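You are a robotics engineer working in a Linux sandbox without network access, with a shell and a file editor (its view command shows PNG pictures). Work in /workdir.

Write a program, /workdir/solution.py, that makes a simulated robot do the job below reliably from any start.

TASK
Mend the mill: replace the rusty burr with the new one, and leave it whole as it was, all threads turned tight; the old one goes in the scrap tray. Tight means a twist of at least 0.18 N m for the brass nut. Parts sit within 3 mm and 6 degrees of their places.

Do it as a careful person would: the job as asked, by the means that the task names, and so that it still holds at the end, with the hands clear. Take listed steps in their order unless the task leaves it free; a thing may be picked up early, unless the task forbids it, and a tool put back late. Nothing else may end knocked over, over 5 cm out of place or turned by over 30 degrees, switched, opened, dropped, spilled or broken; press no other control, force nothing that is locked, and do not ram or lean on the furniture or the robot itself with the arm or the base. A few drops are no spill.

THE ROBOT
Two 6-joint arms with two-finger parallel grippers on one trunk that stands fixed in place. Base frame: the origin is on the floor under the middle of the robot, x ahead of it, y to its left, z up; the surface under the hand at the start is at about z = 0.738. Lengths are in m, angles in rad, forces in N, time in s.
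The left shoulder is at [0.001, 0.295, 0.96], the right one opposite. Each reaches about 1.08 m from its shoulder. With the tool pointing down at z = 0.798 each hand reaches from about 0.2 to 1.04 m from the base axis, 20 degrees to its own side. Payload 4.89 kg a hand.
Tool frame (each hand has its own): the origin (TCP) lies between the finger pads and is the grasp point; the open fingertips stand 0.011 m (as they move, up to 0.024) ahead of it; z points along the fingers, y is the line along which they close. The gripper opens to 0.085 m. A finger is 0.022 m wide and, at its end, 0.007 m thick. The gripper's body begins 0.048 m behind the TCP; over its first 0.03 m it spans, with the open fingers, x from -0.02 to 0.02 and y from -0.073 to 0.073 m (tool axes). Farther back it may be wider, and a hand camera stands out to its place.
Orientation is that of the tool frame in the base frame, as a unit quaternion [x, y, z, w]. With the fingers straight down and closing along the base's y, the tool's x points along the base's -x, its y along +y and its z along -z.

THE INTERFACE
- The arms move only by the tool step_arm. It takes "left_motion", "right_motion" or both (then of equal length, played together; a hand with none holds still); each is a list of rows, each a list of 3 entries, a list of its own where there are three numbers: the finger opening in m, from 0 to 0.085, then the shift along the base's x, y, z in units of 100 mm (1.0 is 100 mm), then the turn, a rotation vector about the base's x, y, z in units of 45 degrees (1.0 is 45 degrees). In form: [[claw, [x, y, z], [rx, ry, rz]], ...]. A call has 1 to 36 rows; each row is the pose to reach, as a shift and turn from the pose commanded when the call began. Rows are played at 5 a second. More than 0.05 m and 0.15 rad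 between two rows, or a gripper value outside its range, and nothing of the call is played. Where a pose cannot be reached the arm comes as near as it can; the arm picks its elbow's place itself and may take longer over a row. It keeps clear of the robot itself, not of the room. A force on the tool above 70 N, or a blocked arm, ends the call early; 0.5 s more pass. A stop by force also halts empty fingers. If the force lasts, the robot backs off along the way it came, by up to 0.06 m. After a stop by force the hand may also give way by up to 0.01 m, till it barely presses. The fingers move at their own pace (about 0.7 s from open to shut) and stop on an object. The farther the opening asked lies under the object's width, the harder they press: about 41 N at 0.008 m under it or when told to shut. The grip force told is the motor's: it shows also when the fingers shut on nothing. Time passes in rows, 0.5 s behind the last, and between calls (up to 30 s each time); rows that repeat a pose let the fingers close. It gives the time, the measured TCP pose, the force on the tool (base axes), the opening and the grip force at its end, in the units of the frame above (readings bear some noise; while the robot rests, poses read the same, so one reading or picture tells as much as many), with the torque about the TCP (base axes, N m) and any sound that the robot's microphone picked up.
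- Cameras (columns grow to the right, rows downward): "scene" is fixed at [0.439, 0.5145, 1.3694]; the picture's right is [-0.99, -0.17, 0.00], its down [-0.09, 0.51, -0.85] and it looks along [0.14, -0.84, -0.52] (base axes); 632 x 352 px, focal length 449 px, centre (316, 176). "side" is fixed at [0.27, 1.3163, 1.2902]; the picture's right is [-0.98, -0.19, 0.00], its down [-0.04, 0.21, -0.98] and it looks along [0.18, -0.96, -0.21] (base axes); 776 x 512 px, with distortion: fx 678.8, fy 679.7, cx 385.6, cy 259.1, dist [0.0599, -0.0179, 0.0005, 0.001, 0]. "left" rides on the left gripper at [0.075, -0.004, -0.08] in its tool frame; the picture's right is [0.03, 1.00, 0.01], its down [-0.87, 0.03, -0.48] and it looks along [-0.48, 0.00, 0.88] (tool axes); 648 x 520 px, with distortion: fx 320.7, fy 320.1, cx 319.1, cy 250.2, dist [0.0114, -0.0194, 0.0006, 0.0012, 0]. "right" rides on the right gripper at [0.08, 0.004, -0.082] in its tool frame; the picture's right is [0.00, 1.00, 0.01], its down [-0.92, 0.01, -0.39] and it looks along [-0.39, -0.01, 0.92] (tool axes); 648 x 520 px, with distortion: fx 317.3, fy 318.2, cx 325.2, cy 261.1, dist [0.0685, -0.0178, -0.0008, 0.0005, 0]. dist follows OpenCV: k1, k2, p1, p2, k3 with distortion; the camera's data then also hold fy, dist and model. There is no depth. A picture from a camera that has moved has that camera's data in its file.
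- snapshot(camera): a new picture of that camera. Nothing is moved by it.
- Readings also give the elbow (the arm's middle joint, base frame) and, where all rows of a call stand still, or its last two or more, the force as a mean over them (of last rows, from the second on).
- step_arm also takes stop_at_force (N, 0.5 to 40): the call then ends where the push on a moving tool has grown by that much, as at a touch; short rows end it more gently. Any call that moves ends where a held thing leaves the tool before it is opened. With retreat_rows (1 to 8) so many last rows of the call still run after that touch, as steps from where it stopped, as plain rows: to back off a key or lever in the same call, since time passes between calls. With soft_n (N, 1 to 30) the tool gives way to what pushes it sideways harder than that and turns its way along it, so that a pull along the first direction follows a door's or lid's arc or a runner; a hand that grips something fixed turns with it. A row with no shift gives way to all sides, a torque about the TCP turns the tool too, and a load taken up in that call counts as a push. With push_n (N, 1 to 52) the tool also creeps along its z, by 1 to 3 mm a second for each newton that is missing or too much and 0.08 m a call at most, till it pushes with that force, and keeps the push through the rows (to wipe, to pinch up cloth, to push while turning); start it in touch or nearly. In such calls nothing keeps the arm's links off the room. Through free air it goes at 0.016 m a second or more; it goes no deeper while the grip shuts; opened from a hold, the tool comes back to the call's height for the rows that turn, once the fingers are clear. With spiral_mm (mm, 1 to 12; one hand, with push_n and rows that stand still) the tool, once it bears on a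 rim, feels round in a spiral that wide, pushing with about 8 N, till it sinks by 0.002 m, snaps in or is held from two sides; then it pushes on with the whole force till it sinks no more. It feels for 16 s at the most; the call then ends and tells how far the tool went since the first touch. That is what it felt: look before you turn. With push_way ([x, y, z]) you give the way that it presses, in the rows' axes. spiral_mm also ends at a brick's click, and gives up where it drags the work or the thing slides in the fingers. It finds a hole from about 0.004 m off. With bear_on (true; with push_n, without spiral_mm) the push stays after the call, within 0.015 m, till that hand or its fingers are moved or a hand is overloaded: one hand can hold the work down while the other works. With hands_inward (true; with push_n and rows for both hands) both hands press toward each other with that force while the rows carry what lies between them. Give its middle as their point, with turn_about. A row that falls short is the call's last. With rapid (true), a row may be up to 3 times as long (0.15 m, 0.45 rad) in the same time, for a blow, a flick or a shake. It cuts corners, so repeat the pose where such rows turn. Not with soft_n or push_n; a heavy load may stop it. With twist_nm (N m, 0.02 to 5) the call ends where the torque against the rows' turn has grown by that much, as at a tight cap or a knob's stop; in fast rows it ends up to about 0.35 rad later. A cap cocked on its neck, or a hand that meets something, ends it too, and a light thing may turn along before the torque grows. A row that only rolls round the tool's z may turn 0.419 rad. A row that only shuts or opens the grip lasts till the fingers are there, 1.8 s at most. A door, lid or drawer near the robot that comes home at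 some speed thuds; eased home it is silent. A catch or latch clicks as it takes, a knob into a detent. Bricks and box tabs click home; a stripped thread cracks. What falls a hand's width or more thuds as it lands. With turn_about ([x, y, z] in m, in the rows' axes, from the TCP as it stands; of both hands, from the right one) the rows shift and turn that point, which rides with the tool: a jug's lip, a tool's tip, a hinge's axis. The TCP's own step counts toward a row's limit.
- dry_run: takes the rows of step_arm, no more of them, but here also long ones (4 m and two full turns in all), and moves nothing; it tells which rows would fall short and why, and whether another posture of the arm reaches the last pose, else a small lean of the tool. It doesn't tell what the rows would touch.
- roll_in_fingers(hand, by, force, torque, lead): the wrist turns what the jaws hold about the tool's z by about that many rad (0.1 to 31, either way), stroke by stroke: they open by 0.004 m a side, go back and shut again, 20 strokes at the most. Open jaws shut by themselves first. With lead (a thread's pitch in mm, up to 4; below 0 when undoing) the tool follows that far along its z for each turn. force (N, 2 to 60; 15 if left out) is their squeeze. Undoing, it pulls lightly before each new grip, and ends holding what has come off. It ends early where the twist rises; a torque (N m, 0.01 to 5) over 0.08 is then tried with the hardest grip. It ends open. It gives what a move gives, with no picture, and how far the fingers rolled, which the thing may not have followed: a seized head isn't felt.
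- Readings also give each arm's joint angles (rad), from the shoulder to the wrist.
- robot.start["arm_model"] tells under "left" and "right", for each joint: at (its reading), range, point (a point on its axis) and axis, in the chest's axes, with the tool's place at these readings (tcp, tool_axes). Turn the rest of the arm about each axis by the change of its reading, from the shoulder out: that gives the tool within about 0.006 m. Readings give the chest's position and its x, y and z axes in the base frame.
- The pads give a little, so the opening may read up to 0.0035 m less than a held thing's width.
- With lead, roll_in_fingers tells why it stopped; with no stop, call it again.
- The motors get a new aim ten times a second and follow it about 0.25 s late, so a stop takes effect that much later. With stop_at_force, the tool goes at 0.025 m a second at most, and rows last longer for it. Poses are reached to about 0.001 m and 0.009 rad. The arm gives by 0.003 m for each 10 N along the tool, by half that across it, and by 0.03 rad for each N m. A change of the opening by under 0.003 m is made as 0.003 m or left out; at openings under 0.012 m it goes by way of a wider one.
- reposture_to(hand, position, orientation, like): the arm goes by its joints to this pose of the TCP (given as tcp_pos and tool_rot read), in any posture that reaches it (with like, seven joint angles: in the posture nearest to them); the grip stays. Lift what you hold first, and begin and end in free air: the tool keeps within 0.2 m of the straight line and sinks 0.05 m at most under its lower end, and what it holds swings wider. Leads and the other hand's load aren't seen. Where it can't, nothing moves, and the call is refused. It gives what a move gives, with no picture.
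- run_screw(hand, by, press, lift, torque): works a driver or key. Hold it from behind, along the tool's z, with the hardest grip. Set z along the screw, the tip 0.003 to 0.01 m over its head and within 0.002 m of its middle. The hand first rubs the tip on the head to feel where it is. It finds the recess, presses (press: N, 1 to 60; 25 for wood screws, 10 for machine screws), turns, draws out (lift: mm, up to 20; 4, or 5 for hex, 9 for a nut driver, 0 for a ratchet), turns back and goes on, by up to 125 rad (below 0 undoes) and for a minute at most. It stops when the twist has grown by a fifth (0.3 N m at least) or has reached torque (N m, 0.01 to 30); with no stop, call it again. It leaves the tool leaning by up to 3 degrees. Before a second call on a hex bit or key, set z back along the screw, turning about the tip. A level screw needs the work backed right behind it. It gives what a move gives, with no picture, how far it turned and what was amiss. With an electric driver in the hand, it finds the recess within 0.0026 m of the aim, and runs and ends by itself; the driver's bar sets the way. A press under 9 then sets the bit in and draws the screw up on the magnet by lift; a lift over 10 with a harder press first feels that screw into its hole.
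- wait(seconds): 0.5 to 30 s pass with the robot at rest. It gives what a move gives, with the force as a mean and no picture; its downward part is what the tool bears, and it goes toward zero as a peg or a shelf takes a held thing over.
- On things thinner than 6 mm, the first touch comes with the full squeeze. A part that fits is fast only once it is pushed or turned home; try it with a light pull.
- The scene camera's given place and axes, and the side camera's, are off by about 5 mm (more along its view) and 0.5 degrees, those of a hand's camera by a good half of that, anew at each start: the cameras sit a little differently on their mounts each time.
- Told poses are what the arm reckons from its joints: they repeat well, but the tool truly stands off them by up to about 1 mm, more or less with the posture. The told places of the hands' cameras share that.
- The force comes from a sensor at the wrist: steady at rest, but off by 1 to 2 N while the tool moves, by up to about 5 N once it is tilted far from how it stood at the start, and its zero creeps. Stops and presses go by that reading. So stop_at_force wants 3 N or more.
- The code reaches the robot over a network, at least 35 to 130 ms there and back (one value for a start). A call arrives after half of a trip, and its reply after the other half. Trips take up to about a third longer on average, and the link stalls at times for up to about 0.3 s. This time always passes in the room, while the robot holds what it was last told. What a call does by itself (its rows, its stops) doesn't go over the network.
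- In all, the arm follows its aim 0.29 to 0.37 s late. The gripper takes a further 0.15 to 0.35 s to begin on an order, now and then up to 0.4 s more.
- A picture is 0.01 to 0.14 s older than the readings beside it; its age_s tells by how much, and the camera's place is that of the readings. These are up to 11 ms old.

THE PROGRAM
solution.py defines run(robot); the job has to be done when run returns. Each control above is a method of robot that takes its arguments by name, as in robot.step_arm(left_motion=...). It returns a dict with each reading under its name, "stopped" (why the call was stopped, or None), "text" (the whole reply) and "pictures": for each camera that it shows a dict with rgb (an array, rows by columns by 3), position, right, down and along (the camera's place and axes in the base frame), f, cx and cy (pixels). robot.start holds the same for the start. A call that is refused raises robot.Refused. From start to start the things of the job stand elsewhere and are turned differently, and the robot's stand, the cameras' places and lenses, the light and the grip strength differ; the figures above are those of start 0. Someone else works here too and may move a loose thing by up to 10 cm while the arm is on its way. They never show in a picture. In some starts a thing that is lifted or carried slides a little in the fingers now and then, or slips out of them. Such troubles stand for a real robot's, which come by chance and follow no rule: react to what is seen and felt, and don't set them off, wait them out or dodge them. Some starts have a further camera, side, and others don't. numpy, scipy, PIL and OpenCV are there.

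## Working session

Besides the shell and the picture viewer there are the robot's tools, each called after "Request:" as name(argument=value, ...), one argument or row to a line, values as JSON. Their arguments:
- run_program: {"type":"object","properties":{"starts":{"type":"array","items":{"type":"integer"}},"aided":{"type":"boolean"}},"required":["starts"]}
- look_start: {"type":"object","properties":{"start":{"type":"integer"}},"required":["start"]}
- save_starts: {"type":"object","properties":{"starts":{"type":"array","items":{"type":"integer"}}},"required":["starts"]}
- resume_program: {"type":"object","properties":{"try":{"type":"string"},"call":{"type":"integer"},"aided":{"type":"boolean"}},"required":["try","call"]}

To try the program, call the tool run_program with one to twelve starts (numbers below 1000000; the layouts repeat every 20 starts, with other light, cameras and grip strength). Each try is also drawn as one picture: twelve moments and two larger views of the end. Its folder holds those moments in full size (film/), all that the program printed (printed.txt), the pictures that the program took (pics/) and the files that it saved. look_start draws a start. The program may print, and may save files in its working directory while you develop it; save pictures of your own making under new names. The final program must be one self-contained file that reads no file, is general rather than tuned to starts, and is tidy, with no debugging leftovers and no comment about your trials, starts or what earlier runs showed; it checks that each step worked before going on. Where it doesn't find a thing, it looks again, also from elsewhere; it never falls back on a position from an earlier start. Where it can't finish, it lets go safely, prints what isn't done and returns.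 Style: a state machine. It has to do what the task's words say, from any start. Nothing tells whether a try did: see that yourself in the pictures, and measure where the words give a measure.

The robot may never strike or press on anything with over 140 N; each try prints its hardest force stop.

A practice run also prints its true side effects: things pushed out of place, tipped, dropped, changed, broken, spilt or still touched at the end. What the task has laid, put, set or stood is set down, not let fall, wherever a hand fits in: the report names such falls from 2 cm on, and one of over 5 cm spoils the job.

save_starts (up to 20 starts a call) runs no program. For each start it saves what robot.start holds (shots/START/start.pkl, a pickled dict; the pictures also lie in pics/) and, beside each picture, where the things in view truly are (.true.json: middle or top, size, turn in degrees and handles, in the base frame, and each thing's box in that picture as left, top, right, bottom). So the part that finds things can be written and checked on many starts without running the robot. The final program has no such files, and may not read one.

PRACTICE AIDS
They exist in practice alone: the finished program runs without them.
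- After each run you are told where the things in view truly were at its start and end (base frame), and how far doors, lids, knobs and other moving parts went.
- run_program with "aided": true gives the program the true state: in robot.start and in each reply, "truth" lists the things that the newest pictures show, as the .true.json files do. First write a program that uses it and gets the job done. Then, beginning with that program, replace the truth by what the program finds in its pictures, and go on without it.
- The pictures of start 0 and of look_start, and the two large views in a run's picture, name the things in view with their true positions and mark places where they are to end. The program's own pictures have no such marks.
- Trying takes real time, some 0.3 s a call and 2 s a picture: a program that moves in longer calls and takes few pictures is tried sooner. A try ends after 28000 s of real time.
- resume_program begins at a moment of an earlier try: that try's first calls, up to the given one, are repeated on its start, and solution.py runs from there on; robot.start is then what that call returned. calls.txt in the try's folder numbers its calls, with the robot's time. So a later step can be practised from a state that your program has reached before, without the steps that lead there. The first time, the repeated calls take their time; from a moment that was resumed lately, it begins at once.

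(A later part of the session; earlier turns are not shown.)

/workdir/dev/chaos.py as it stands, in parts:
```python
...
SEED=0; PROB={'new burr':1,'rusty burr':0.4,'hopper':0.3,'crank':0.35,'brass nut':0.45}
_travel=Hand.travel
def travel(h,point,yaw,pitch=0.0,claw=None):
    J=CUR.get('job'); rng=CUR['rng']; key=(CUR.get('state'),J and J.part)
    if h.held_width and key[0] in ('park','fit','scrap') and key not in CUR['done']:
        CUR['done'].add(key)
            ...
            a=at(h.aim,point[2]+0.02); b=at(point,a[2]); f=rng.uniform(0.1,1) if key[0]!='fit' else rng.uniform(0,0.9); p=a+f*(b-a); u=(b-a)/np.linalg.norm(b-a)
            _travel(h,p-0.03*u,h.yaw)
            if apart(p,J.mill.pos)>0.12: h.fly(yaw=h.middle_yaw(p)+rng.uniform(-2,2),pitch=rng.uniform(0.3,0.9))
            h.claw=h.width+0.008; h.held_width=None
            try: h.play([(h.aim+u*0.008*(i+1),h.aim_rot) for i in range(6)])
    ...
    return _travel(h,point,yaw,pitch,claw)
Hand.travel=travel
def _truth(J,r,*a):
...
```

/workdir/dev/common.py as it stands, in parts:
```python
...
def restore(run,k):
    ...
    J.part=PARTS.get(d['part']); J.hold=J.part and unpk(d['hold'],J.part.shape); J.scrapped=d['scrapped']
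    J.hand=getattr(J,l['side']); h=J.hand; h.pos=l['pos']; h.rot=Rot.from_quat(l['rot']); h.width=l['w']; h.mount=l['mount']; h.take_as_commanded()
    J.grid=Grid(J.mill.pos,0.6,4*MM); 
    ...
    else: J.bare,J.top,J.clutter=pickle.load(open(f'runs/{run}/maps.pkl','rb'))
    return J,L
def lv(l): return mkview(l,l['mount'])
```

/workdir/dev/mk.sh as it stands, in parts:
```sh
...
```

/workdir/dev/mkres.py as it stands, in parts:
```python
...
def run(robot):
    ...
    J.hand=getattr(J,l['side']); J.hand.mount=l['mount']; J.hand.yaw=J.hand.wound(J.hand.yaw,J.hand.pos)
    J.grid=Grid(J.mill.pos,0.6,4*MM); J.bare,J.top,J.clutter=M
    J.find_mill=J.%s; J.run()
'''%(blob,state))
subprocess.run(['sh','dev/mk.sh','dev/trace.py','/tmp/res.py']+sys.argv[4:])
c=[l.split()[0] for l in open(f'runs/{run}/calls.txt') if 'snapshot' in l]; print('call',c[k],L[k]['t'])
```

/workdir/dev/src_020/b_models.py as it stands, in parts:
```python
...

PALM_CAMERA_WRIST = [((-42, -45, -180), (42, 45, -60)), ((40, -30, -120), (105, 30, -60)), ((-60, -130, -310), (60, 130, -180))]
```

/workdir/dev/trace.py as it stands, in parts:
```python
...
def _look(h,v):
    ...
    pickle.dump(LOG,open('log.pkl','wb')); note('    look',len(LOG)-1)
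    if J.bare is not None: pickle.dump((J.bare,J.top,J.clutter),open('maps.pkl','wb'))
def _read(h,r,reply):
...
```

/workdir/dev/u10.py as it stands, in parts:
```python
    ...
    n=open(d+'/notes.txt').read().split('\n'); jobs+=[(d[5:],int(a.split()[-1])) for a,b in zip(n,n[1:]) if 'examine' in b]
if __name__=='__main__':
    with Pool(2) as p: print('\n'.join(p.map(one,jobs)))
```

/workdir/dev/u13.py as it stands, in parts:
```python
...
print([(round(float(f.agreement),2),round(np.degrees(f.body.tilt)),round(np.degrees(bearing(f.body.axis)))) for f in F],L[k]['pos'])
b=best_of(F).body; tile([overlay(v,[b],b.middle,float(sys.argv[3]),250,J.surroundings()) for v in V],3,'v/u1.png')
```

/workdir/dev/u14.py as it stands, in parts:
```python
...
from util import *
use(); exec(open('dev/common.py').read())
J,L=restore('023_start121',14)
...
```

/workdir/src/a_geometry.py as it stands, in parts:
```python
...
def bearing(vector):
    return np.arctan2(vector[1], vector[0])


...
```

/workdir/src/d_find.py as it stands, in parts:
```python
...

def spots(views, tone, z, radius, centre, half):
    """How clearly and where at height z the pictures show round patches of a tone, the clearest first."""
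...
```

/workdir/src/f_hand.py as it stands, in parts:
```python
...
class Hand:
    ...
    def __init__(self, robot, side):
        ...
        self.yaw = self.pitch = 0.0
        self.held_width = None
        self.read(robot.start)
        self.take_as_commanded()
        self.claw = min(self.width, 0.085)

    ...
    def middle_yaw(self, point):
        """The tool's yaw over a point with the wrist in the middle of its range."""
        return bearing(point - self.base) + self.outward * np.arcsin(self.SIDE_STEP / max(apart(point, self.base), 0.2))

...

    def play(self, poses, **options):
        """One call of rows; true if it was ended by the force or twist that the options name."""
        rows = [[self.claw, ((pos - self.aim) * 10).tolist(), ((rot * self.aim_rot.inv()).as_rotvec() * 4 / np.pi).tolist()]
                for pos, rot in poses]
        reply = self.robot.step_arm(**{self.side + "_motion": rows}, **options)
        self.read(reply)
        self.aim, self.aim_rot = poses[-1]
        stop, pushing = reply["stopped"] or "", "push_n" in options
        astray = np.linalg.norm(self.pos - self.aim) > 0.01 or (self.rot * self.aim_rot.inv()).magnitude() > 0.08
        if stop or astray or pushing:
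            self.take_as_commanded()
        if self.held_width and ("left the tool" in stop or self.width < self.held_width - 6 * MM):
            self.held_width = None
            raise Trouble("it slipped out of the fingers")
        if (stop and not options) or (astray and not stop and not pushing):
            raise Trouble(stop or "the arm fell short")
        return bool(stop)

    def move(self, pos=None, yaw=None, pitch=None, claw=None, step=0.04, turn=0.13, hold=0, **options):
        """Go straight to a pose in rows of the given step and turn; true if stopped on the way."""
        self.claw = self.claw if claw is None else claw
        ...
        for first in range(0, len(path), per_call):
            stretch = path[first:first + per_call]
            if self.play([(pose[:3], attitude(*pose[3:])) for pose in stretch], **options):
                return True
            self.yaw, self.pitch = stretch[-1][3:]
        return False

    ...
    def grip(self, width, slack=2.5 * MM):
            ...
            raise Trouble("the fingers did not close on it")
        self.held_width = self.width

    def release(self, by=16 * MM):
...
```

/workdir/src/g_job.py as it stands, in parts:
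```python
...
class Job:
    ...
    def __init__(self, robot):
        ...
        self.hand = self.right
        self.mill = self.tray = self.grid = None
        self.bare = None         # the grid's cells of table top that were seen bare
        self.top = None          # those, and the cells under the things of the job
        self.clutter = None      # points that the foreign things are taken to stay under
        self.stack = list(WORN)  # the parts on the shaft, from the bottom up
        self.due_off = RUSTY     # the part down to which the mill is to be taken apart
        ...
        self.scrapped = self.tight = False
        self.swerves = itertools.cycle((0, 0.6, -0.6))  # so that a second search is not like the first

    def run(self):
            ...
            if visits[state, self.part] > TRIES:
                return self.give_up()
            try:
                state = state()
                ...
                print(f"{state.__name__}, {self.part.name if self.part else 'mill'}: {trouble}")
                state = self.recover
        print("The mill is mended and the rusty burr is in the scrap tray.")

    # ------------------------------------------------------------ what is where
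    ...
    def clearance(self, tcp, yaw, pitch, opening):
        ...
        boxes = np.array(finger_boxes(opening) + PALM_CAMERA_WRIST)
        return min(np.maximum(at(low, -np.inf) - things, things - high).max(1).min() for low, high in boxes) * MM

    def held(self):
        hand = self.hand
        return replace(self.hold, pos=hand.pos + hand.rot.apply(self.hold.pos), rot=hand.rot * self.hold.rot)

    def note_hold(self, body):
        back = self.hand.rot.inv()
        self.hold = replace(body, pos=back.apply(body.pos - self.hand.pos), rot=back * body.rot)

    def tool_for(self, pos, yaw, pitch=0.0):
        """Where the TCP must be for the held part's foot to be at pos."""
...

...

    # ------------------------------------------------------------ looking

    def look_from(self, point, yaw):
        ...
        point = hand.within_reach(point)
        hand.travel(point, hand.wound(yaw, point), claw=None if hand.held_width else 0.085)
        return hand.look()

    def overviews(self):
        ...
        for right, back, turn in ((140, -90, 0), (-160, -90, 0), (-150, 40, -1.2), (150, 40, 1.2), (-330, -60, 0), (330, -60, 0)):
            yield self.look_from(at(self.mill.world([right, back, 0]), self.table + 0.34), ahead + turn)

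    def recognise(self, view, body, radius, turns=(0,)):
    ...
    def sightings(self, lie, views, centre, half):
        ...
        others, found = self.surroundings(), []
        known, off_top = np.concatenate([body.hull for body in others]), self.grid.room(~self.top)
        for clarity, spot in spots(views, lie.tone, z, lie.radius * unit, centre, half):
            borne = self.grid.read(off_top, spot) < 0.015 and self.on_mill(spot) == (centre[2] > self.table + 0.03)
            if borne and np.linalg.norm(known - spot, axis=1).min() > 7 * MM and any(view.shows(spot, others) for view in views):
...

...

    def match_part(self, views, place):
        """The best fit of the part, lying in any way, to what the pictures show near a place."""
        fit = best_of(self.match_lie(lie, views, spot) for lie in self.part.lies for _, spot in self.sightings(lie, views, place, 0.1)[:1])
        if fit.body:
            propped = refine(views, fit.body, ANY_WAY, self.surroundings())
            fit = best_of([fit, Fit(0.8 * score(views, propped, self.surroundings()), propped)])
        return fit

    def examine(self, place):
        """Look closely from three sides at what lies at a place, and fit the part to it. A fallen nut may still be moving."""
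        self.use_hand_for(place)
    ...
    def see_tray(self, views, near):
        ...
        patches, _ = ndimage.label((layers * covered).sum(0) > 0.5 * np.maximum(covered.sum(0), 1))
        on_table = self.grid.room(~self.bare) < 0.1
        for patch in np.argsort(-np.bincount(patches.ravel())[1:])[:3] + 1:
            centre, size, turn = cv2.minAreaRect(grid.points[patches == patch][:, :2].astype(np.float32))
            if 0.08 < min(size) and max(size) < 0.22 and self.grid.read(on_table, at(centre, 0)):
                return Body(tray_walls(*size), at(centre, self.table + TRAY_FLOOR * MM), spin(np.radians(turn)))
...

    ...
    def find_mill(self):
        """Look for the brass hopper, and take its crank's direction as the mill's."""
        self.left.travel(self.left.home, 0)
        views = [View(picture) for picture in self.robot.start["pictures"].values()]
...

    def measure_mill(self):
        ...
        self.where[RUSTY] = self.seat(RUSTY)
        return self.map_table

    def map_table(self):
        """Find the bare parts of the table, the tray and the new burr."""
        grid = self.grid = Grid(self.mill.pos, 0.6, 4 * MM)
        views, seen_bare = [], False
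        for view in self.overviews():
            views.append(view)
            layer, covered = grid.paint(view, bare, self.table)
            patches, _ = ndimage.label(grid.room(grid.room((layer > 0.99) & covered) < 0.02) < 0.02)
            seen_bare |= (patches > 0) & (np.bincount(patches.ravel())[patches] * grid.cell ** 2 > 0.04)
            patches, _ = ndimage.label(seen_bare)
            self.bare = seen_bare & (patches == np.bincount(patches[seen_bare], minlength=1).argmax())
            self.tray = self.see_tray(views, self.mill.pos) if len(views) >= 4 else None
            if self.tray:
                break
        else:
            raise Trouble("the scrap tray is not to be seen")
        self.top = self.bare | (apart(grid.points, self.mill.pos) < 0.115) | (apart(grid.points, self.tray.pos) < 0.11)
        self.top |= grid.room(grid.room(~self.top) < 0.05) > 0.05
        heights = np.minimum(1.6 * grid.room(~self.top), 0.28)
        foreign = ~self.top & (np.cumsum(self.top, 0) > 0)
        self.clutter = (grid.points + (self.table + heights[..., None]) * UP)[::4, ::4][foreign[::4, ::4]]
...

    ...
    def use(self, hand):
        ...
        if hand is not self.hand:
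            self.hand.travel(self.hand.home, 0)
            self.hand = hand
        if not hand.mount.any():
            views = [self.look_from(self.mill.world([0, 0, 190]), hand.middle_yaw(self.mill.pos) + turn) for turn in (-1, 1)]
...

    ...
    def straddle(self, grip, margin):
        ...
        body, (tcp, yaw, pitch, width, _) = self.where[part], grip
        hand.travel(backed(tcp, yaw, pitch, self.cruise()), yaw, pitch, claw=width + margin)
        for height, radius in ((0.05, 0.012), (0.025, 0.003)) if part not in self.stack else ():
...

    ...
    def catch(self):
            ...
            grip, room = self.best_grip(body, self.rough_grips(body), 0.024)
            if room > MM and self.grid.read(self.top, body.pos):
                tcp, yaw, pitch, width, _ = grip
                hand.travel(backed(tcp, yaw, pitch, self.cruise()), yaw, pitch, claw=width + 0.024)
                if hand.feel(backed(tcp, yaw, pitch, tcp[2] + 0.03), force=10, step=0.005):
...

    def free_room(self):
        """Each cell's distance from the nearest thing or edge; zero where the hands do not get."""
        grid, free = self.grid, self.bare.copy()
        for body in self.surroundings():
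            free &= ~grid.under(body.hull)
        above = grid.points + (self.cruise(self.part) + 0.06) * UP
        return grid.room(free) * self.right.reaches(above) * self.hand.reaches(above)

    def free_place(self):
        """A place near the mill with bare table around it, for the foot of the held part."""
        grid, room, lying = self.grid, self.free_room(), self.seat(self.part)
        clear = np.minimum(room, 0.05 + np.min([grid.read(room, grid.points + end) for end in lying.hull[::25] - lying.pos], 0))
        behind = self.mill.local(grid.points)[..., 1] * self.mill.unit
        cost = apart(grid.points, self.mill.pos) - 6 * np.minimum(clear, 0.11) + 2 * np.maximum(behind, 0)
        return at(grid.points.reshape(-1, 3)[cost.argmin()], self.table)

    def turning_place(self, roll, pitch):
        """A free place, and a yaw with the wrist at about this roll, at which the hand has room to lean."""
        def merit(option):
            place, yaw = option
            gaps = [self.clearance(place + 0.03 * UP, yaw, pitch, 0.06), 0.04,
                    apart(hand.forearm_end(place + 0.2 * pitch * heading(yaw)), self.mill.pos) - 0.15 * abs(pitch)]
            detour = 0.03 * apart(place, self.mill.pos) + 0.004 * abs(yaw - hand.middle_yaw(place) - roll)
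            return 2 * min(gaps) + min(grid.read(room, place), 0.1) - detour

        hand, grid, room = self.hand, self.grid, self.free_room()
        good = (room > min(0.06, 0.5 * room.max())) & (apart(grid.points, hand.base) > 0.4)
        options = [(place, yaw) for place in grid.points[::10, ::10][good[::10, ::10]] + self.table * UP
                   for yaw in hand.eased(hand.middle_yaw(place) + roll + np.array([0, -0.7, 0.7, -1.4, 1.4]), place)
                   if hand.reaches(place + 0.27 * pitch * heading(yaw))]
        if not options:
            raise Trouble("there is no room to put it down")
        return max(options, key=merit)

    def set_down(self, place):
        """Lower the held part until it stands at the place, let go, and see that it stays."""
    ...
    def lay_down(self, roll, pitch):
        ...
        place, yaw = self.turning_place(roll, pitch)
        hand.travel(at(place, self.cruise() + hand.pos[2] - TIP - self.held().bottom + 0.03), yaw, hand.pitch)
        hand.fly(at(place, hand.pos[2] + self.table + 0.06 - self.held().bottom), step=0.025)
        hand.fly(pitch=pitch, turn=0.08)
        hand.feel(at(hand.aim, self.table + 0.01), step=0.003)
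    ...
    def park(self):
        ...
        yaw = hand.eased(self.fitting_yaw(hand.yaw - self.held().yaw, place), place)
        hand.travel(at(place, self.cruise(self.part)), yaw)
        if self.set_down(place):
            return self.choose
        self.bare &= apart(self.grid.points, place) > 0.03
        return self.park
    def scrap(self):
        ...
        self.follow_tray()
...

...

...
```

```bash
cd /workdir/dev && cp -r ../src src_024 && python3 - <<'E'
from ed import *
# ---- hand
sub('''        self.held_width = None
        self.read(robot.start)
        self.take_as_commanded()
''','''        self.holding = False
        self.read(robot.start)
        self.take_as_commanded(self.pos, self.rot)
''','''        self.held_width = self.width
''','''        self.holding = True
''','''        self.held_width = None
        self.move(claw=min''','''        self.holding = False
        self.move(claw=min''',
'''            stretch = path[first:first + per_call]
            if self.play([(pose[:3], attitude(*pose[3:])) for pose in stretch], **options):
                return True
            self.yaw, self.pitch = stretch[-1][3:]
''','''            if self.play([(pose[:3], attitude(*pose[3:])) for pose in path[first:first + per_call]], **options):
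                return True
''')
method('take_as_commanded','''
    def take_as_commanded(self, pos, rot):
        self.aim, self.aim_rot = pos, rot
        self.yaw += wrap(bearing(rot.apply([0, 1, 0])) - np.pi / 2 - self.yaw)
        self.pitch = np.arcsin(rot.apply(-UP) @ heading(self.yaw))
''')
method('play','''
    def play(self, poses, **options):
        """One call of rows; true if it was ended by the force or twist that the options name."""
        rows = [[self.claw, ((pos - self.aim) * 10).tolist(), ((rot * self.aim_rot.inv()).as_rotvec() * 4 / np.pi).tolist()]
                for pos, rot in poses]
        reply, first_pitch = self.robot.step_arm(**{self.side + "_motion": rows}, **options), self.pitch
        self.read(reply)
        self.take_as_commanded(*poses[-1])
        stop, pushing, last_pitch = reply["stopped"] or "", "push_n" in options, self.pitch
        astray = np.linalg.norm(self.pos - self.aim) > 0.01 or (self.rot * self.aim_rot.inv()).magnitude() > 0.08
        if stop or astray or pushing:
            self.take_as_commanded(self.pos, self.rot)
            self.pitch = np.median([first_pitch, self.pitch, last_pitch])
        if self.holding and ("left the tool" in stop or self.width < self.claw + 2 * MM):
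            self.holding = False
            raise Trouble("it slipped out of the fingers")
        if (stop and not options) or (astray and not stop and not pushing):
            raise Trouble(stop or "the arm fell short")
        return bool(stop)
''')
method('travel','')
# ---- map
s=open('../src/d_find.py').read()
s=s.replace('''def spots(views''','''class TableMap(Grid):
    """What the pictures have shown of the table so far."""

    SLOPE, HEIGHT = 4, 0.28  # foreign things are taken to rise so steeply and so high

    def __init__(self, centre):
        super().__init__(centre, 0.8, 4 * MM)
        self.z = centre[2]
        self.seen = self.bare = self.taken = self.top = np.zeros(self.points.shape[:2], bool)
        self.to_edge = self.to_foreign = np.ones(self.top.shape)
        self.clutter = np.zeros((0, 3))

    def add(self, view):
        """Take in the wide stretches of bare table that a picture shows."""
        layer, covered = self.paint(view, bare, self.z)
        patches, _ = ndimage.label(self.room(self.room((layer > 0.99) & covered) < 0.02) < 0.02)
        self.seen = self.seen | (patches > 0) & (np.bincount(patches.ravel())[patches] * self.cell ** 2 > 0.04)
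        patches, _ = ndimage.label(self.seen)
        self.bare = self.seen & (patches == np.bincount(patches[self.seen], minlength=1).argmax())

    def outline(self, places):
        """The top is what is bare or under the job's things at these places; all else behind its front edge is foreign."""
        self.taken = self.taken | np.any([apart(self.points, place) < 0.115 for place in places], 0)
        self.top = self.bare | self.taken
        self.top |= self.room(self.room(~self.top) < 0.05) > 0.05
        foreign = ~self.top & ((np.cumsum(self.top, 0) > 0) | ~self.top.any(0))
        self.to_edge, self.to_foreign = self.room(self.top | foreign), self.room(~foreign)
        heights = self.z + np.minimum(self.SLOPE * self.room(foreign), self.HEIGHT)
        near = foreign & (self.room(~self.top) < 0.25)
        self.clutter = (self.points + heights[..., None] * UP)[::4, ::4][near[::4, ::4]]


def spots(views''')
open('../src/d_find.py','w').write(s)
# ---- job
sub('''        self.mill = self.tray = self.grid = None
        self.bare = None         # the grid's cells of table top that were seen bare
        self.top = None          # those, and the cells under the things of the job
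        self.clutter = None      # points that the foreign things are taken to stay under
''','''        self.mill = self.tray = self.map = None
''','''        self.swerves = itertools''','''        self.vain_searches = 0
        self.swerves = itertools''',
'''                return self.give_up()
''','''                state = self.give_up
''','''                state = self.recover
        print("The mill is mended and the rusty burr is in the scrap tray.")
''','''                state = self.recover
''','''        self.hand.travel(self.hand.home, 0)
        return None
''','''        self.go_home()
        print("The mill is mended and the rusty burr is in the scrap tray.")
        return None
''','''            self.let_go()
            self.hand.travel(self.hand.home, 0)''','''            self.let_go()
            self.go_home()''',
'''            self.hand.travel(self.hand.home, 0)
            self.hand = hand''','''            self.go_home()
            self.hand = hand''',
'self.left.travel(self.left.home, 0)','self.left.fly(self.left.home, 0, 0)',
'''        hand.travel(point, hand.wound(yaw, point), claw=None if hand.held_width else 0.085)''','''        self.travel(point, hand.wound(yaw, point), claw=None if hand.holding else 0.085)''',
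'hand.travel(backed(tcp, yaw, pitch, self.cruise()), yaw, pitch, claw=width + margin)','self.travel(backed(tcp, yaw, pitch, self.cruise()), yaw, pitch, claw=width + margin)',
'hand.travel(backed(tcp, yaw, pitch, self.cruise()), yaw, pitch, claw=width + 0.024)','self.travel(backed(tcp, yaw, pitch, self.cruise()), yaw, pitch, claw=width + 0.024)',
'''        hand.travel(at(place, self.cruise() + hand.pos[2] - TIP - self.held().bottom + 0.03), yaw, hand.pitch)
        hand.fly(at(place, hand.pos[2] + self.table + 0.06 - self.held().bottom), step=0.025)
''','''        self.travel(at(place, self.table + 0.05 + self.hang()), yaw, hand.pitch)
''',
'hand.travel(at(place, self.cruise(self.part)), yaw)','self.travel(at(place, self.cruise(self.part)), yaw)',
'self.hand.travel(at(self.tray.pos','self.travel(at(self.tray.pos',
'hand.travel(at(tcp, self.cruise(part)), yaw)','self.travel(at(tcp, self.cruise(part)), yaw)',
'''        hand.travel(at(self.mill.pos, max(self.grip_point(self.seat(part))[2] + 0.03, self.level(SHAFT_TIP))), hand.yaw)
''','''        hand.fly(at(hand.aim, max(self.grip_point(self.seat(part))[2] + 0.03, self.level(SHAFT_TIP))), step=0.02)
''',
'''        if hand.held_width:
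''','''        if hand.holding:
''','hand.held_width = None','hand.holding = False',
'self.grid.room(~self.top)\n        for clarity','self.map.room(~self.map.top)\n        for clarity','self.grid.read(off_top, spot)','self.map.read(off_top, spot)',
'self.grid.room(~self.bare) < 0.1','self.map.room(~self.map.bare) < 0.1','self.grid.read(on_table','self.map.read(on_table',
'self.grid.read(self.top, body.pos)','self.map.read(self.map.top, body.pos)',
'self.bare &= apart(self.grid.points, place) > 0.03','self.map.bare &= apart(self.map.points, place) > 0.03',
'''        if part is NEW or BOWL not in self.stack:
            raise Trouble("it is not to be seen")
        self.due_off = self.due_off or BOWL  # it may have fallen into the hopper
        return self.choose
''','''        if part is not NEW and BOWL in self.stack:
            self.due_off = self.due_off or BOWL  # it may have fallen into the hopper
            return self.choose
        self.vain_searches += 1
        return self.find_part if self.vain_searches < 4 else self.give_up
''',
'''    # ------------------------------------------------------------ looking
''','''    # ------------------------------------------------------------ getting about and looking

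    def hang(self):
        """How far the fingers, or what they hold, reach down from the TCP."""
        return max(self.hand.pos[2] - self.held().bottom, TIP) if self.hand.holding else TIP

    def travel(self, point, yaw, pitch=0.0, claw=None):
        """Rise clear of whatever stands along the way, go over to the point, and come down to it."""
        hand, z, step = self.hand, point[2], 0.025 if self.hand.holding else 0.04
        if self.tray:
            way = np.linspace(hand.aim, point, 30)[:, None]
            for things, radius in ((self.map.clutter, 0.09), *((body.hull[::4], 0.14) for body in self.surroundings())):
                z = max(z, things[apart(things, way).min(0) < radius, 2].max(initial=0) + 0.01 + self.hang())
        hand.rise(z)
        if z > point[2] + 3 * MM:
            hand.move(backed(point, yaw, pitch, z), yaw, pitch, claw, step)
        hand.fly(point, yaw, pitch, claw, step)

    def go_home(self):
        self.travel(self.hand.home, 0)
''',
'''        return min(np.maximum(at(low, -np.inf) - things, things - high).max(1).min() for low, high in boxes) * MM
''','''        gap = min(np.maximum(at(low, -np.inf) - things, things - high).max(1).min() for low, high in boxes) * MM
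        return min(gap, self.forearm_room(tcp, yaw, pitch))

    def forearm_room(self, tcp, yaw=0.0, pitch=0.0):
        """How far the forearm keeps from walls and other foreign things, and from the mill."""
        end = self.hand.forearm_end(tcp - attitude(yaw, pitch).apply(Hand.TOOL_LENGTH * UP))
        to_mill = np.maximum(apart(end, self.mill.pos) - 0.09, end[..., 2] - self.level(MILL_TOP) + 0.04)
        return np.minimum(self.map.read(self.map.to_foreign, end), to_mill) - 0.07
''',
'''        return bearing(point - self.base) + self.outward * np.arcsin(self.SIDE_STEP / max(apart(point, self.base), 0.2))''',
'''        return bearing(point - self.base) + self.outward * np.arcsin(self.SIDE_STEP / np.maximum(apart(point, self.base), 0.2))''',
'np.arctan2(vector[1], vector[0])','np.arctan2(vector[..., 1], vector[..., 0])',
'((-60, -130, -310), (60, 130, -180))','((-65, -65, -310), (65, 65, -180))',
'''            yield self.look_from(at(self.mill.world([right, back, 0]), self.table + 0.34), ahead + turn)
''','''            view = self.look_from(at(self.mill.world([right, back, 0]), self.table + 0.34), ahead + turn)
            self.map.add(view)
            if self.tray:
                self.map.outline([self.mill.pos, self.tray.pos])
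            yield view
''',
'''        hand = self.hand
        yaws = hand.middle_yaw(place) + np.array([-2.1, 0, 2.1])
        low = np.arange(place[2] + TIP + 0.035 + 2 * self.part.lies[1].radius * MM, self.cruise(), 0.02)
        z = next((z for z in low if min(self.clearance(at(place, z), yaw, 0, 0.085) for yaw in ANY_TURN) > 0.015),
                 self.cruise() + place[2] - self.table)
        hand.travel(at(place, max(z, self.cruise())), yaws[0])
        views = [self.look_from(at(place, z), yaw) for yaw in yaws]
''','''        hand, views = self.hand, []
        point = place + (TIP + 0.035 + 2 * self.part.lies[1].radius * MM) * UP
        while point[2] < self.table + 0.32 and min(self.clearance(point, yaw, 0, 0.085) for yaw in ANY_TURN) < 0.015:
            point += 0.02 * (UP + heading(bearing(self.mill.pos - point)) * (self.forearm_room(point) < 0.015))
        self.travel(point, hand.middle_yaw(point) - 2.1, claw=0.085)
        for turn in (-2.1, 0, 2.1):
            hand.fly(point, hand.middle_yaw(point) + turn)
            views.append(hand.look())
''')
method('map_table','''
    def map_table(self):
        """Find the bare parts of the table, the tray and the new burr."""
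        self.map, self.tray, views = TableMap(at(self.mill.pos, self.table)), None, []
        for view in self.overviews():
            views.append(view)
            self.tray = self.see_tray(views, self.mill.pos) if len(views) >= 4 else None
            if self.tray:
                break
        else:
            raise Trouble("the scrap tray is not to be seen")
        self.map.outline([self.mill.pos, self.tray.pos])
        self.part, standing = NEW, NEW.lies[0]
        sightings = self.sightings(standing, views, at(self.mill.pos, self.table), 0.5)
        agreement, burr = best_of(self.match_lie(standing, views, spot) for _, spot in sightings[:6])
        if agreement < SEEN:
            return self.find_part
        self.where[NEW] = burr
        return self.choose
''')
method('free_room','''
    def free_room(self):
        """Each cell's distance from the nearest thing or edge; zero where the hands do not get."""
        free = self.map.bare.copy()
        for body in self.surroundings():
            free &= ~self.map.under(body.hull)
        above = self.map.points + (self.cruise(self.part) + 0.06) * UP
        return self.map.room(free) * self.right.reaches(above) * self.hand.reaches(above) * (self.forearm_room(above) > 0.03)

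    def safety(self):
        """For each cell, a measure of its distance from foreign things and from the table's edge."""
        return np.minimum(self.map.to_foreign, 0.14) + 0.4 * np.minimum(self.map.to_edge, 0.22)
''')
method('free_place','''
    def free_place(self):
        """A safe place near the mill with bare table around it, for the foot of the held part."""
        cells, room, lying = self.map.points, self.free_room(), self.seat(self.part)
        clear = np.minimum(room, 0.05 + np.min([self.map.read(room, cells + end) for end in lying.hull[::25] - lying.pos], 0))
        merit = np.minimum(clear, 0.1) + self.safety() - apart(cells, self.mill.pos) / 6 - (clear < 0.05)
        return at(cells.reshape(-1, 3)[merit.argmax()], self.table)
''')
method('turning_place','''
    def turning_place(self, roll, pitch):
        """A safe place, and a yaw with the wrist at about this roll, at which the hand has room to lean."""
        def merit(option):
            place, yaw = option
            gaps = [self.clearance(place + 0.03 * UP, *angles, 0.06) for angles in ((yaw, pitch), (yaw - roll, LEAN_IN))]
            detour = 0.08 * apart(place, hand.pos) + 0.004 * abs(yaw - hand.middle_yaw(place) - roll)
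            return 3 * min(*gaps, 0.035) + self.map.read(comfort, place) - detour

        hand, cells, room = self.hand, self.map.points, self.free_room()
        comfort = np.minimum(room, 0.1) + self.safety()
        good = (room > min(0.06, 0.5 * room.max())) & (apart(cells, hand.base) > 0.4) & (apart(cells, self.mill.pos) < 0.5)
        options = [(place, yaw) for place in cells[::10, ::10][good[::10, ::10]] + self.table * UP
                   for yaw in hand.eased(hand.middle_yaw(place) + roll + np.array([0, -0.7, 0.7, -1.4, 1.4]), place)
                   if hand.reaches(place + 0.27 * pitch * heading(yaw))]
        if not options:
            raise Trouble("there is no room to put it down")
        return max(options, key=merit)
''')
method('match_part','''
    def match_part(self, views, place):
        """The best fit of the part, lying in any way or propped up, to what the pictures show near a place."""
        fit = best_of(self.match_lie(lie, views, spot) for lie in self.part.lies for _, spot in self.sightings(lie, views, place, 0.1)[:1])
        if not fit.body:
            return fit
        propped = refine(views, fit.body, ANY_WAY, self.surroundings())
        agreement = score(views, propped, self.surroundings())
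        return Fit(max(agreement, fit.agreement), propped if agreement > 1.25 * fit.agreement else fit.body)
''')
E
cd .. && python3 - <<'E'
s=open('dev/trace.py').read()
s=s.replace("    if J.bare is not None: pickle.dump((J.bare,J.top,J.clutter),open('maps.pkl','wb'))","    if J.map is not None: pickle.dump((at(J.map.points[200,200],J.map.z),J.map.seen,J.map.bare,J.map.taken),open('maps.pkl','wb'))")
open('dev/trace.py','w').write(s)
s=open('dev/common.py').read()
a=s.index("    J.grid=Grid("); b=s.index("    return J,L")
s=s[:a]+"""    if run<'025':
        J.map=TableMap(at(J.mill.pos,J.table)); J.map.seen=J.map.bare=np.pad(pickle.load(open(f'runs/{run}/maps.pkl','rb'))[0],50)
    else:
        c,*m=pickle.load(open(f'runs/{run}/maps.pkl','rb')); J.map=TableMap(c); J.map.seen,J.map.bare,J.map.taken=m
    if J.tray: J.map.outline([J.mill.pos,J.tray.pos])
"""+s[b:]
s=s.replace("h.take_as_commanded()","h.take_as_commanded(h.pos,h.rot)")
open('dev/common.py','w').write(s)
s=open('dev/mkres.py').read()
s=s.replace("J.grid=Grid(J.mill.pos,0.6,4*MM); J.bare,J.top,J.clutter=M","""J.map=TableMap(at(J.mill.pos,J.table))
    if len(M)==3: J.map.seen=J.map.bare=np.pad(M[0],50)
    else: J.map.seen,J.map.bare,J.map.taken=M[1:]
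    J.map.outline([J.mill.pos,J.tray.pos])""")
open('dev/mkres.py','w').write(s)
s=open('dev/chaos.py').read()
s=s.replace("_travel=Hand.travel","_travel=Job.travel").replace("def travel(h,point","def travel(J,point").replace("J=CUR.get('job'); rng","h=J.hand; rng").replace("h.held_width=None","h.holding=False").replace("h.held_width","h.holding").replace("_travel(h,","_travel(J,").replace("Hand.travel=travel","Job.travel=travel")
open('dev/chaos.py','w').write(s)
E
grep -n "self\.grid\|self\.bare\|self\.top\|self\.clutter\|held_width\|hand\.travel" src/g_job.py src/f_hand.py; sh dev/mk.sh dev/trace.py
cat > dev/u9.py <<'E'
import sys,time; sys.path.insert(0,'dev')
from util import *
use(); exec(open('dev/common.py').read())
from multiprocessing import Pool
def one(run):
    L=runlog(run); ks=[k for k,l in enumerate(L) if l['state']=='map_table']; J,L=restore(run,ks[0]); t0=time.time()
    it=iter(ks); J.look_from=lambda *a: lv(L[next(it)]); nxt=J.map_table(); out=[run[-3:],'%.0fs'%(time.time()-t0)]
    g,r=J.best_grip(J.where[NEW],J.proper_grips(J.where[NEW]),0.018); out+=['room %.0f'%(r*1e3),'arm %.0f/%.0f'%tuple(1e3*J.forearm_room(at(p,J.table+0.05)) for p in (J.tray.pos,g.tcp))]
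    M=J.map; im=np.zeros(M.top.shape+(3,),np.uint8); im[M.top]=140; im[M.bare]=220; im[M.to_foreign==0]=(70,30,30)
    def dot(p,c,r=3): cv2.circle(im,tuple(int(v) for v in M.cells(p)[1::-1]),r,c,-1)
    for part in (CAP,HANDLE,BOWL):
        J.part=part; p=J.free_place(); J.where[part]=replace(J.seat(part),pos=p); out+=['e%.0f/r%.0f'%(100*M.read(M.to_edge,p),1e3*J.best_grip(J.where[part],J.proper_grips(J.where[part]),0.018)[1])]
    J.part=NEW; J.hand.pos=J.where[NEW].pos; t0=time.time(); out+=['burr %.0f'%(1e3*J.best_grip(J.where[NEW],J.proper_grips(J.where[NEW]),0.018)[1])]
    p,y=J.turning_place(0,1.0); out+=['turn %.1f gap %.0f %.1fs'%(y-J.hand.middle_yaw(p),1e3*J.clearance(p+0.03*UP,y,1,0.06),time.time()-t0)]
    J.part=None
    for b in J.surroundings(): im[M.under(b.hull)]=(0,0,255) if b is J.tray else (200,120,0)
    dot(p,(0,200,0),4); dot(p+0.2*heading(y),(255,0,0),8); dot(J.hand.forearm_end(p+0.2*heading(y)),(255,0,255),8)
    return ' '.join(out),label(cv2.resize(im[::-1,::-1][70:300],None,fx=0.75,fy=0.75,interpolation=cv2.INTER_AREA),run[-3:])
if __name__=='__main__':
    runs=['020_start%d'%s for s in range(116,124)]+['024_start%d'%s for s in range(124,136)]
    with Pool(2) as p: R=p.map(one,runs)
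    print('\n'.join(r[0] for r in R)); tile([r[1] for r in R],5,'v/u1.png')
E
python3 dev/u9.py
```

```text
src/g_job.py:87:        things = np.concatenate([body.hull for body in self.surroundings()] + [self.clutter])
1512 solution.pymultiprocessing.pool.RemoteTraceback: 
"""
Traceback (most recent call last):
  File "/workdir/dev/u9.py", line 8, in one
    g,r=J.best_grip(J.where[NEW],J.proper_grips(J.where[NEW]),0.018); out+=['room %.0f'%(r*1e3),'arm %.0f/%.0f'%tuple(1e3*J.forearm_room(at(p,J.table+0.05)) for p in (J.tray.pos,g.tcp))]
        ~~~~~~~~~~~^^^^^^^^^^^^^^^^^^^^^^^^^^^^^^^^^^^^^^^^^^^^^^^^^
  File "src/g_job.py", line 400, in best_grip
    room = min(self.clearance(tcp, yaw, pitch, width + margin), 0.03)
               ~~~~~~~~~~~~~~^^^^^^^^^^^^^^^^^^^^^^^^^^^^^^^^^
  File "src/g_job.py", line 87, in clearance
    things = np.concatenate([body.hull for body in self.surroundings()] + [self.clutter])
                                                                           ^^^^^^^^^^^^
AttributeError: 'Job' object has no attribute 'clutter'
"""

The above exception was the direct cause of the following exception:

Traceback (most recent call last):
  File "/workdir/dev/u9.py", line 21, in <module>
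    with Pool(2) as p: R=p.map(one,runs)
                         ~~~~~^^^^^^^^^^
AttributeError: 'Job' object has no attribute 'clutter'
```

View /workdir/v/u1.png

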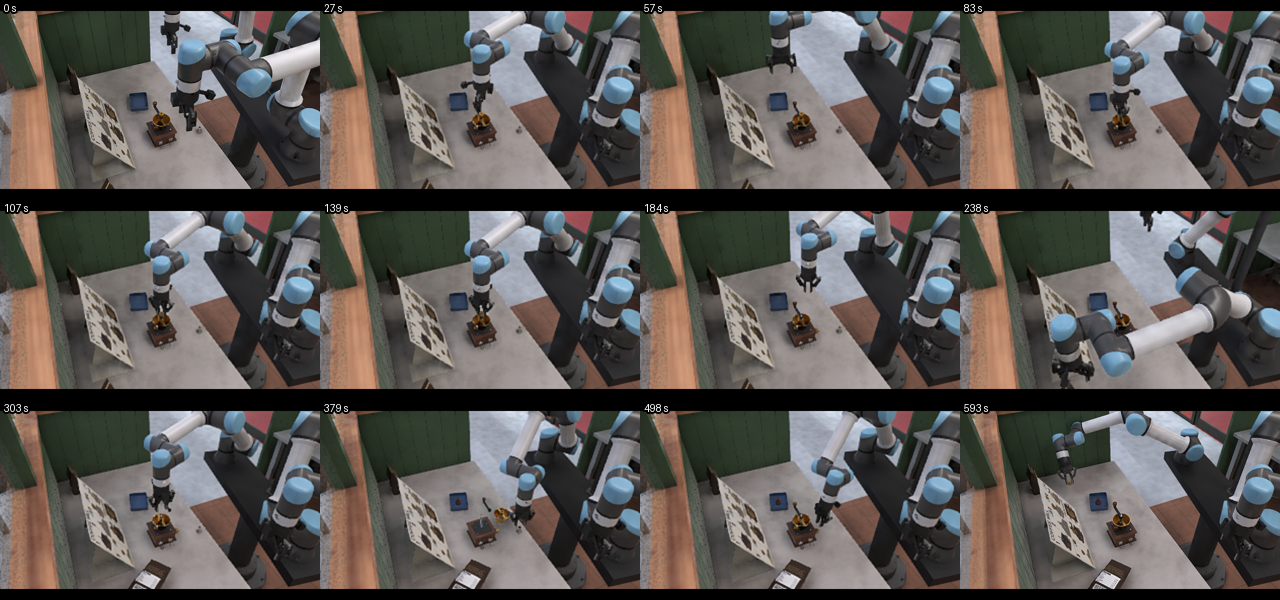

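```bash
cd /workdir && sed -i 's/\[self.clutter\]/[self.map.clutter]/' src/g_job.py && sh dev/mk.sh dev/trace.py && python3 dev/u9.py 2>&1 | tail -22
```

```text
1512 solution.py
    result = (True, func(*args, **kwds))
                    ~~~~^^^^^^^^^^^^^^^
    return list(map(*args))
  File "/workdir/dev/u9.py", line 8, in one
    g,r=J.best_grip(J.where[NEW],J.proper_grips(J.where[NEW]),0.018); out+=['room %.0f'%(r*1e3),'arm %.0f/%.0f'%tuple(1e3*J.forearm_room(at(p,J.table+0.05)) for p in (J.tray.pos,g.tcp))]
                                                                                                                                                                                  ^^^^^
AttributeError: 'NoneType' object has no attribute 'tcp'
"""

The above exception was the direct cause of the following exception:

Traceback (most recent call last):
  File "/workdir/dev/u9.py", line 21, in <module>
    with Pool(2) as p: R=p.map(one,runs)
                         ~~~~~^^^^^^^^^^
AttributeError: 'NoneType' object has no attribute 'tcp'
```

View /workdir/v/u1.png

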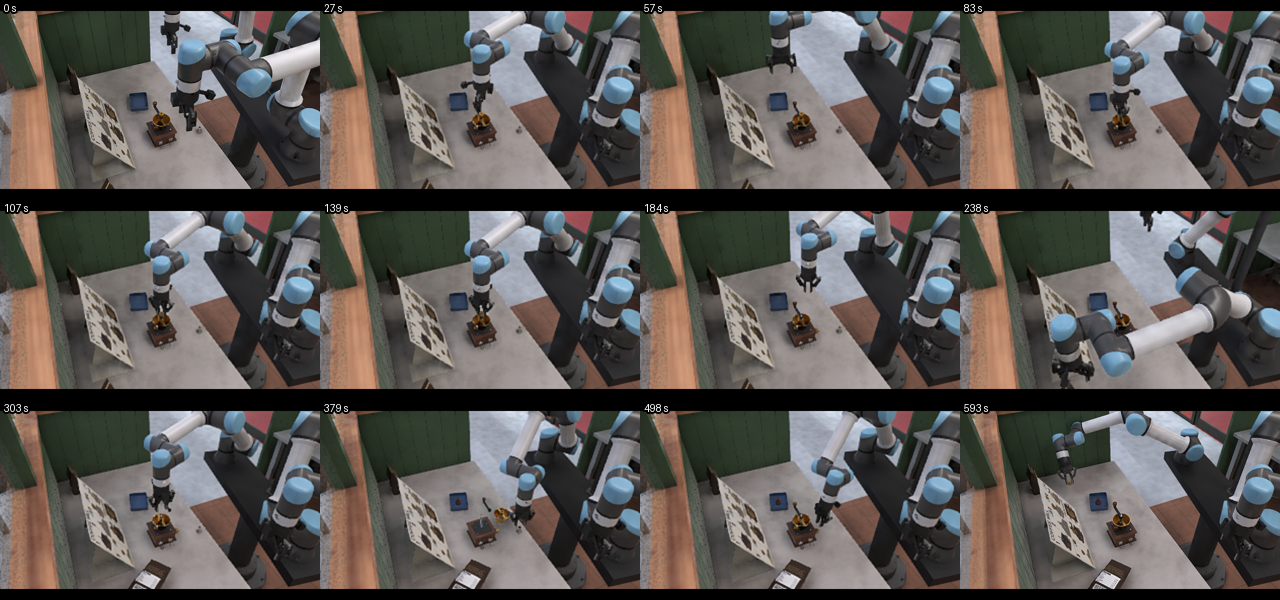

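```bash
cd /workdir && sed -i 's/    g,r=J.best_grip/    J.hand=J.hands_for(J.where[NEW].pos)[0]; g,r=J.best_grip/; s/    M=J.map; im/    J.hand=J.right; M=J.map; im/' dev/u9.py && python3 dev/u9.py 2>&1 | tail -20
```

```text
116 2s room 30 arm 259/87 e26/r30 e19/r30 e34/r30 burr 30 turn 1.4 gap 25 0.8s
117 1s room 18 arm 252/18 e20/r30 e17/r30 e40/r30 burr 18 turn 0.7 gap 38 0.8s
118 2s room 30 arm 240/37 e22/r30 e28/r30 e15/r30 burr 30 turn 0.0 gap 25 1.1s
119 2s room 30 arm 206/82 e31/r26 e14/r30 e24/r30 burr 30 turn 1.4 gap 39 0.9s
120 2s room 20 arm 216/20 e22/r30 e13/r30 e22/r30 burr 20 turn 0.7 gap 26 0.7s
121 1s room 30 arm 38/202 e19/r30 e14/r30 e25/r30 burr -inf turn 1.4 gap 34 1.0s
122 2s room 30 arm 62/78 e35/r30 e29/r30 e33/r30 burr 30 turn 0.0 gap 46 0.9s
123 2s room 30 arm 234/84 e31/r30 e25/r30 e16/r30 burr 30 turn 1.4 gap 29 0.7s
124 2s room 30 arm 116/76 e21/r30 e14/r30 e22/r30 burr 30 turn 1.4 gap 49 0.3s
125 2s room 30 arm 197/83 e15/r30 e14/r30 e24/r30 burr 30 turn 1.4 gap 52 0.5s
126 1s room 30 arm 216/77 e25/r30 e37/r30 e25/r30 burr 30 turn -0.7 gap 38 1.0s
127 2s room 10 arm 169/78 e23/r30 e32/r30 e22/r30 burr 8 turn 1.4 gap 29 0.9s
128 2s room 30 arm 149/75 e22/r30 e16/r30 e17/r30 burr 30 turn -1.4 gap 29 0.7s
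129 2s room 30 arm 210/74 e21/r30 e16/r30 e25/r30 burr 30 turn 1.4 gap 29 0.8s
130 1s room 30 arm 143/85 e21/r30 e17/r30 e23/r30 burr 30 turn 1.4 gap 32 1.1s
131 1s room 30 arm 242/41 e24/r30 e42/r30 e13/r30 burr 30 turn -0.7 gap 38 1.2s
132 2s room 30 arm 226/36 e18/r30 e39/r30 e30/r30 burr 30 turn 1.4 gap 44 0.7s
133 2s room 23 arm 250/82 e28/r30 e20/r30 e33/r30 burr 23 turn -1.4 gap 29 0.9s
134 2s room 30 arm 66/159 e16/r30 e23/r22 e31/r30 burr 30 turn 1.4 gap 38 0.9s
135 1s room 30 arm 71/207 e20/r30 e14/r30 e31/r30 burr -inf turn 1.4 gap 36 0.8s
```

View /workdir/v/u1.png

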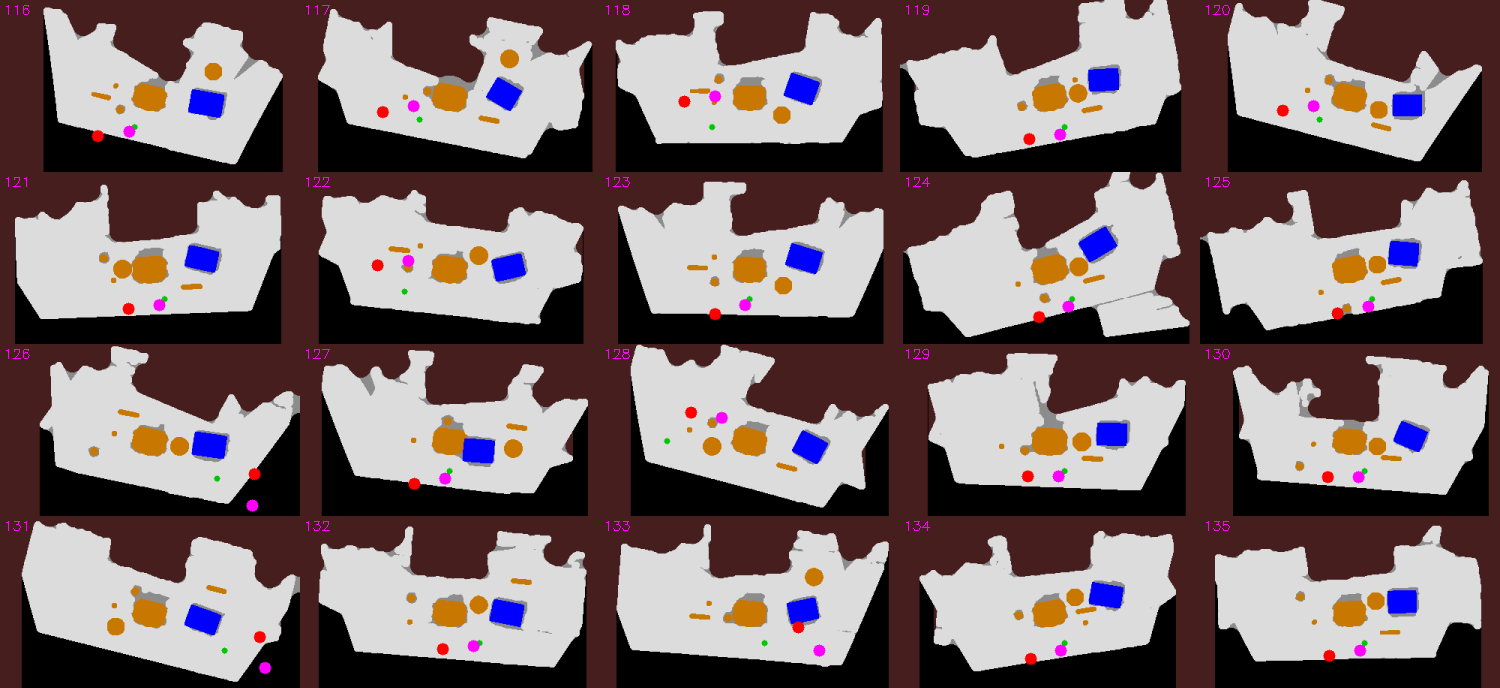

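```bash
cd /workdir/dev && python3 - <<'E'
from ed import *
sub('''    def __init__(self, centre):
        super().__init__(centre, 0.8, 4 * MM)
        self.z = centre[2]
''','''    def __init__(self, mill, z):
        super().__init__(mill.pos, 0.8, 4 * MM)
        self.z, self.front = z, 0.0
        self.across, self.depth, _ = np.moveaxis(mill.local(self.points) * mill.unit, -1, 0)
''','''minlength=1).argmax())

''','''minlength=1).argmax())
        self.front = self.depth[self.bare & (abs(self.across) < 0.1)].min(initial=0)
        self.bare &= self.depth > self.front - 0.01

''','''~self.top & ((np.cumsum(self.top, 0) > 0) | ~self.top.any(0))''','''~self.top & (self.depth > self.front + 0.05)''',
'TableMap(at(self.mill.pos, self.table))','TableMap(self.mill, self.table)',
'merit = np.minimum(clear, 0.1) + self.safety() - apart(cells, self.mill.pos) / 6 - (clear < 0.05)','merit = 2 * np.minimum(clear, 0.095) + self.safety() - apart(cells, self.mill.pos) / 6')
E
cd ..; sed -i 's/TableMap(at(J.mill.pos,J.table))/TableMap(J.mill,J.table)/; s/TableMap(c)/TableMap(J.mill,J.table)/' dev/common.py dev/mkres.py
sed -i 's/    if J.tray: J.map.outline/    J.map.front=J.map.depth[J.map.bare\&(abs(J.map.across)<0.1)].min(initial=0)\n    if J.tray: J.map.outline/' dev/common.py; sed -i 's/    J.map.outline/    J.map.front=J.map.depth[J.map.bare\&(abs(J.map.across)<0.1)].min(initial=0); J.map.outline/' dev/mkres.py
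sh dev/mk.sh dev/trace.py; sed -i 's/fx=0.75,fy=0.75/fx=0.6,fy=0.6/' dev/u9.py; python3 dev/u9.py 2>&1 | tail -20
```

```text
1515 solution.py
116 1s room 30 arm 86/87 e26/r30 e22/r30 e46/r30 burr 30 turn 1.4 gap 71 0.6s
117 1s room 18 arm 61/18 e20/r30 e14/r30 e50/r30 burr 18 turn 0.7 gap 23 0.6s
118 1s room 30 arm 106/37 e22/r30 e28/r30 e15/r30 burr 30 turn 0.0 gap 25 0.7s
119 1s room 30 arm 110/82 e15/r30 e14/r30 e31/r30 burr 30 turn 1.4 gap 31 0.7s
120 1s room 20 arm -2/20 e22/r30 e13/r30 e15/r30 burr 20 turn 1.4 gap 19 0.3s
121 1s room 30 arm 38/202 e20/r30 e15/r30 e11/r30 burr -inf turn -1.4 gap 24 0.5s
122 1s room 30 arm 46/78 e35/r30 e32/r30 e15/r30 burr 30 turn 0.0 gap 46 0.9s
123 1s room 30 arm 142/84 e30/r30 e25/r30 e17/r30 burr 30 turn 1.4 gap 29 0.4s
124 2s room 30 arm 116/76 e21/r30 e14/r30 e9/r30 burr 30 turn 1.4 gap 29 0.3s
125 1s room 30 arm 14/83 e15/r30 e11/r30 e19/r30 burr 30 turn -1.4 gap -1 0.2s
126 1s room 30 arm 56/77 e25/r30 e36/r30 e15/r30 burr 30 turn 1.4 gap 75 0.6s
127 2s room 10 arm 136/78 e24/r30 e37/r30 e13/r30 burr 8 turn 1.4 gap 21 0.7s
128 2s room 30 arm 32/75 e17/r30 e17/r30 e22/r30 burr 30 turn 1.4 gap 39 0.7s
129 1s room 30 arm 48/74 e21/r30 e16/r30 e25/r30 burr 30 turn 1.4 gap 29 0.7s
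130 1s room 30 arm 87/85 e21/r30 e18/r30 e12/r30 burr 30 turn -1.4 gap 29 0.7s
131 1s room 30 arm 110/41 e23/r30 e45/r30 e14/r30 burr 30 turn 1.4 gap 16 0.5s
132 1s room 30 arm 133/36 e18/r30 e44/r30 e14/r30 burr 30 turn 1.4 gap 27 0.6s
133 1s room 23 arm 88/82 e28/r30 e20/r30 e46/r30 burr 23 turn -1.4 gap 29 0.6s
134 2s room 30 arm 66/128 e17/r30 e16/r30 e31/r30 burr 30 turn 1.4 gap 38 0.7s
135 1s room 30 arm 71/143 e21/r30 e12/r30 e15/r30 burr -inf turn 1.4 gap 2 0.3s
```

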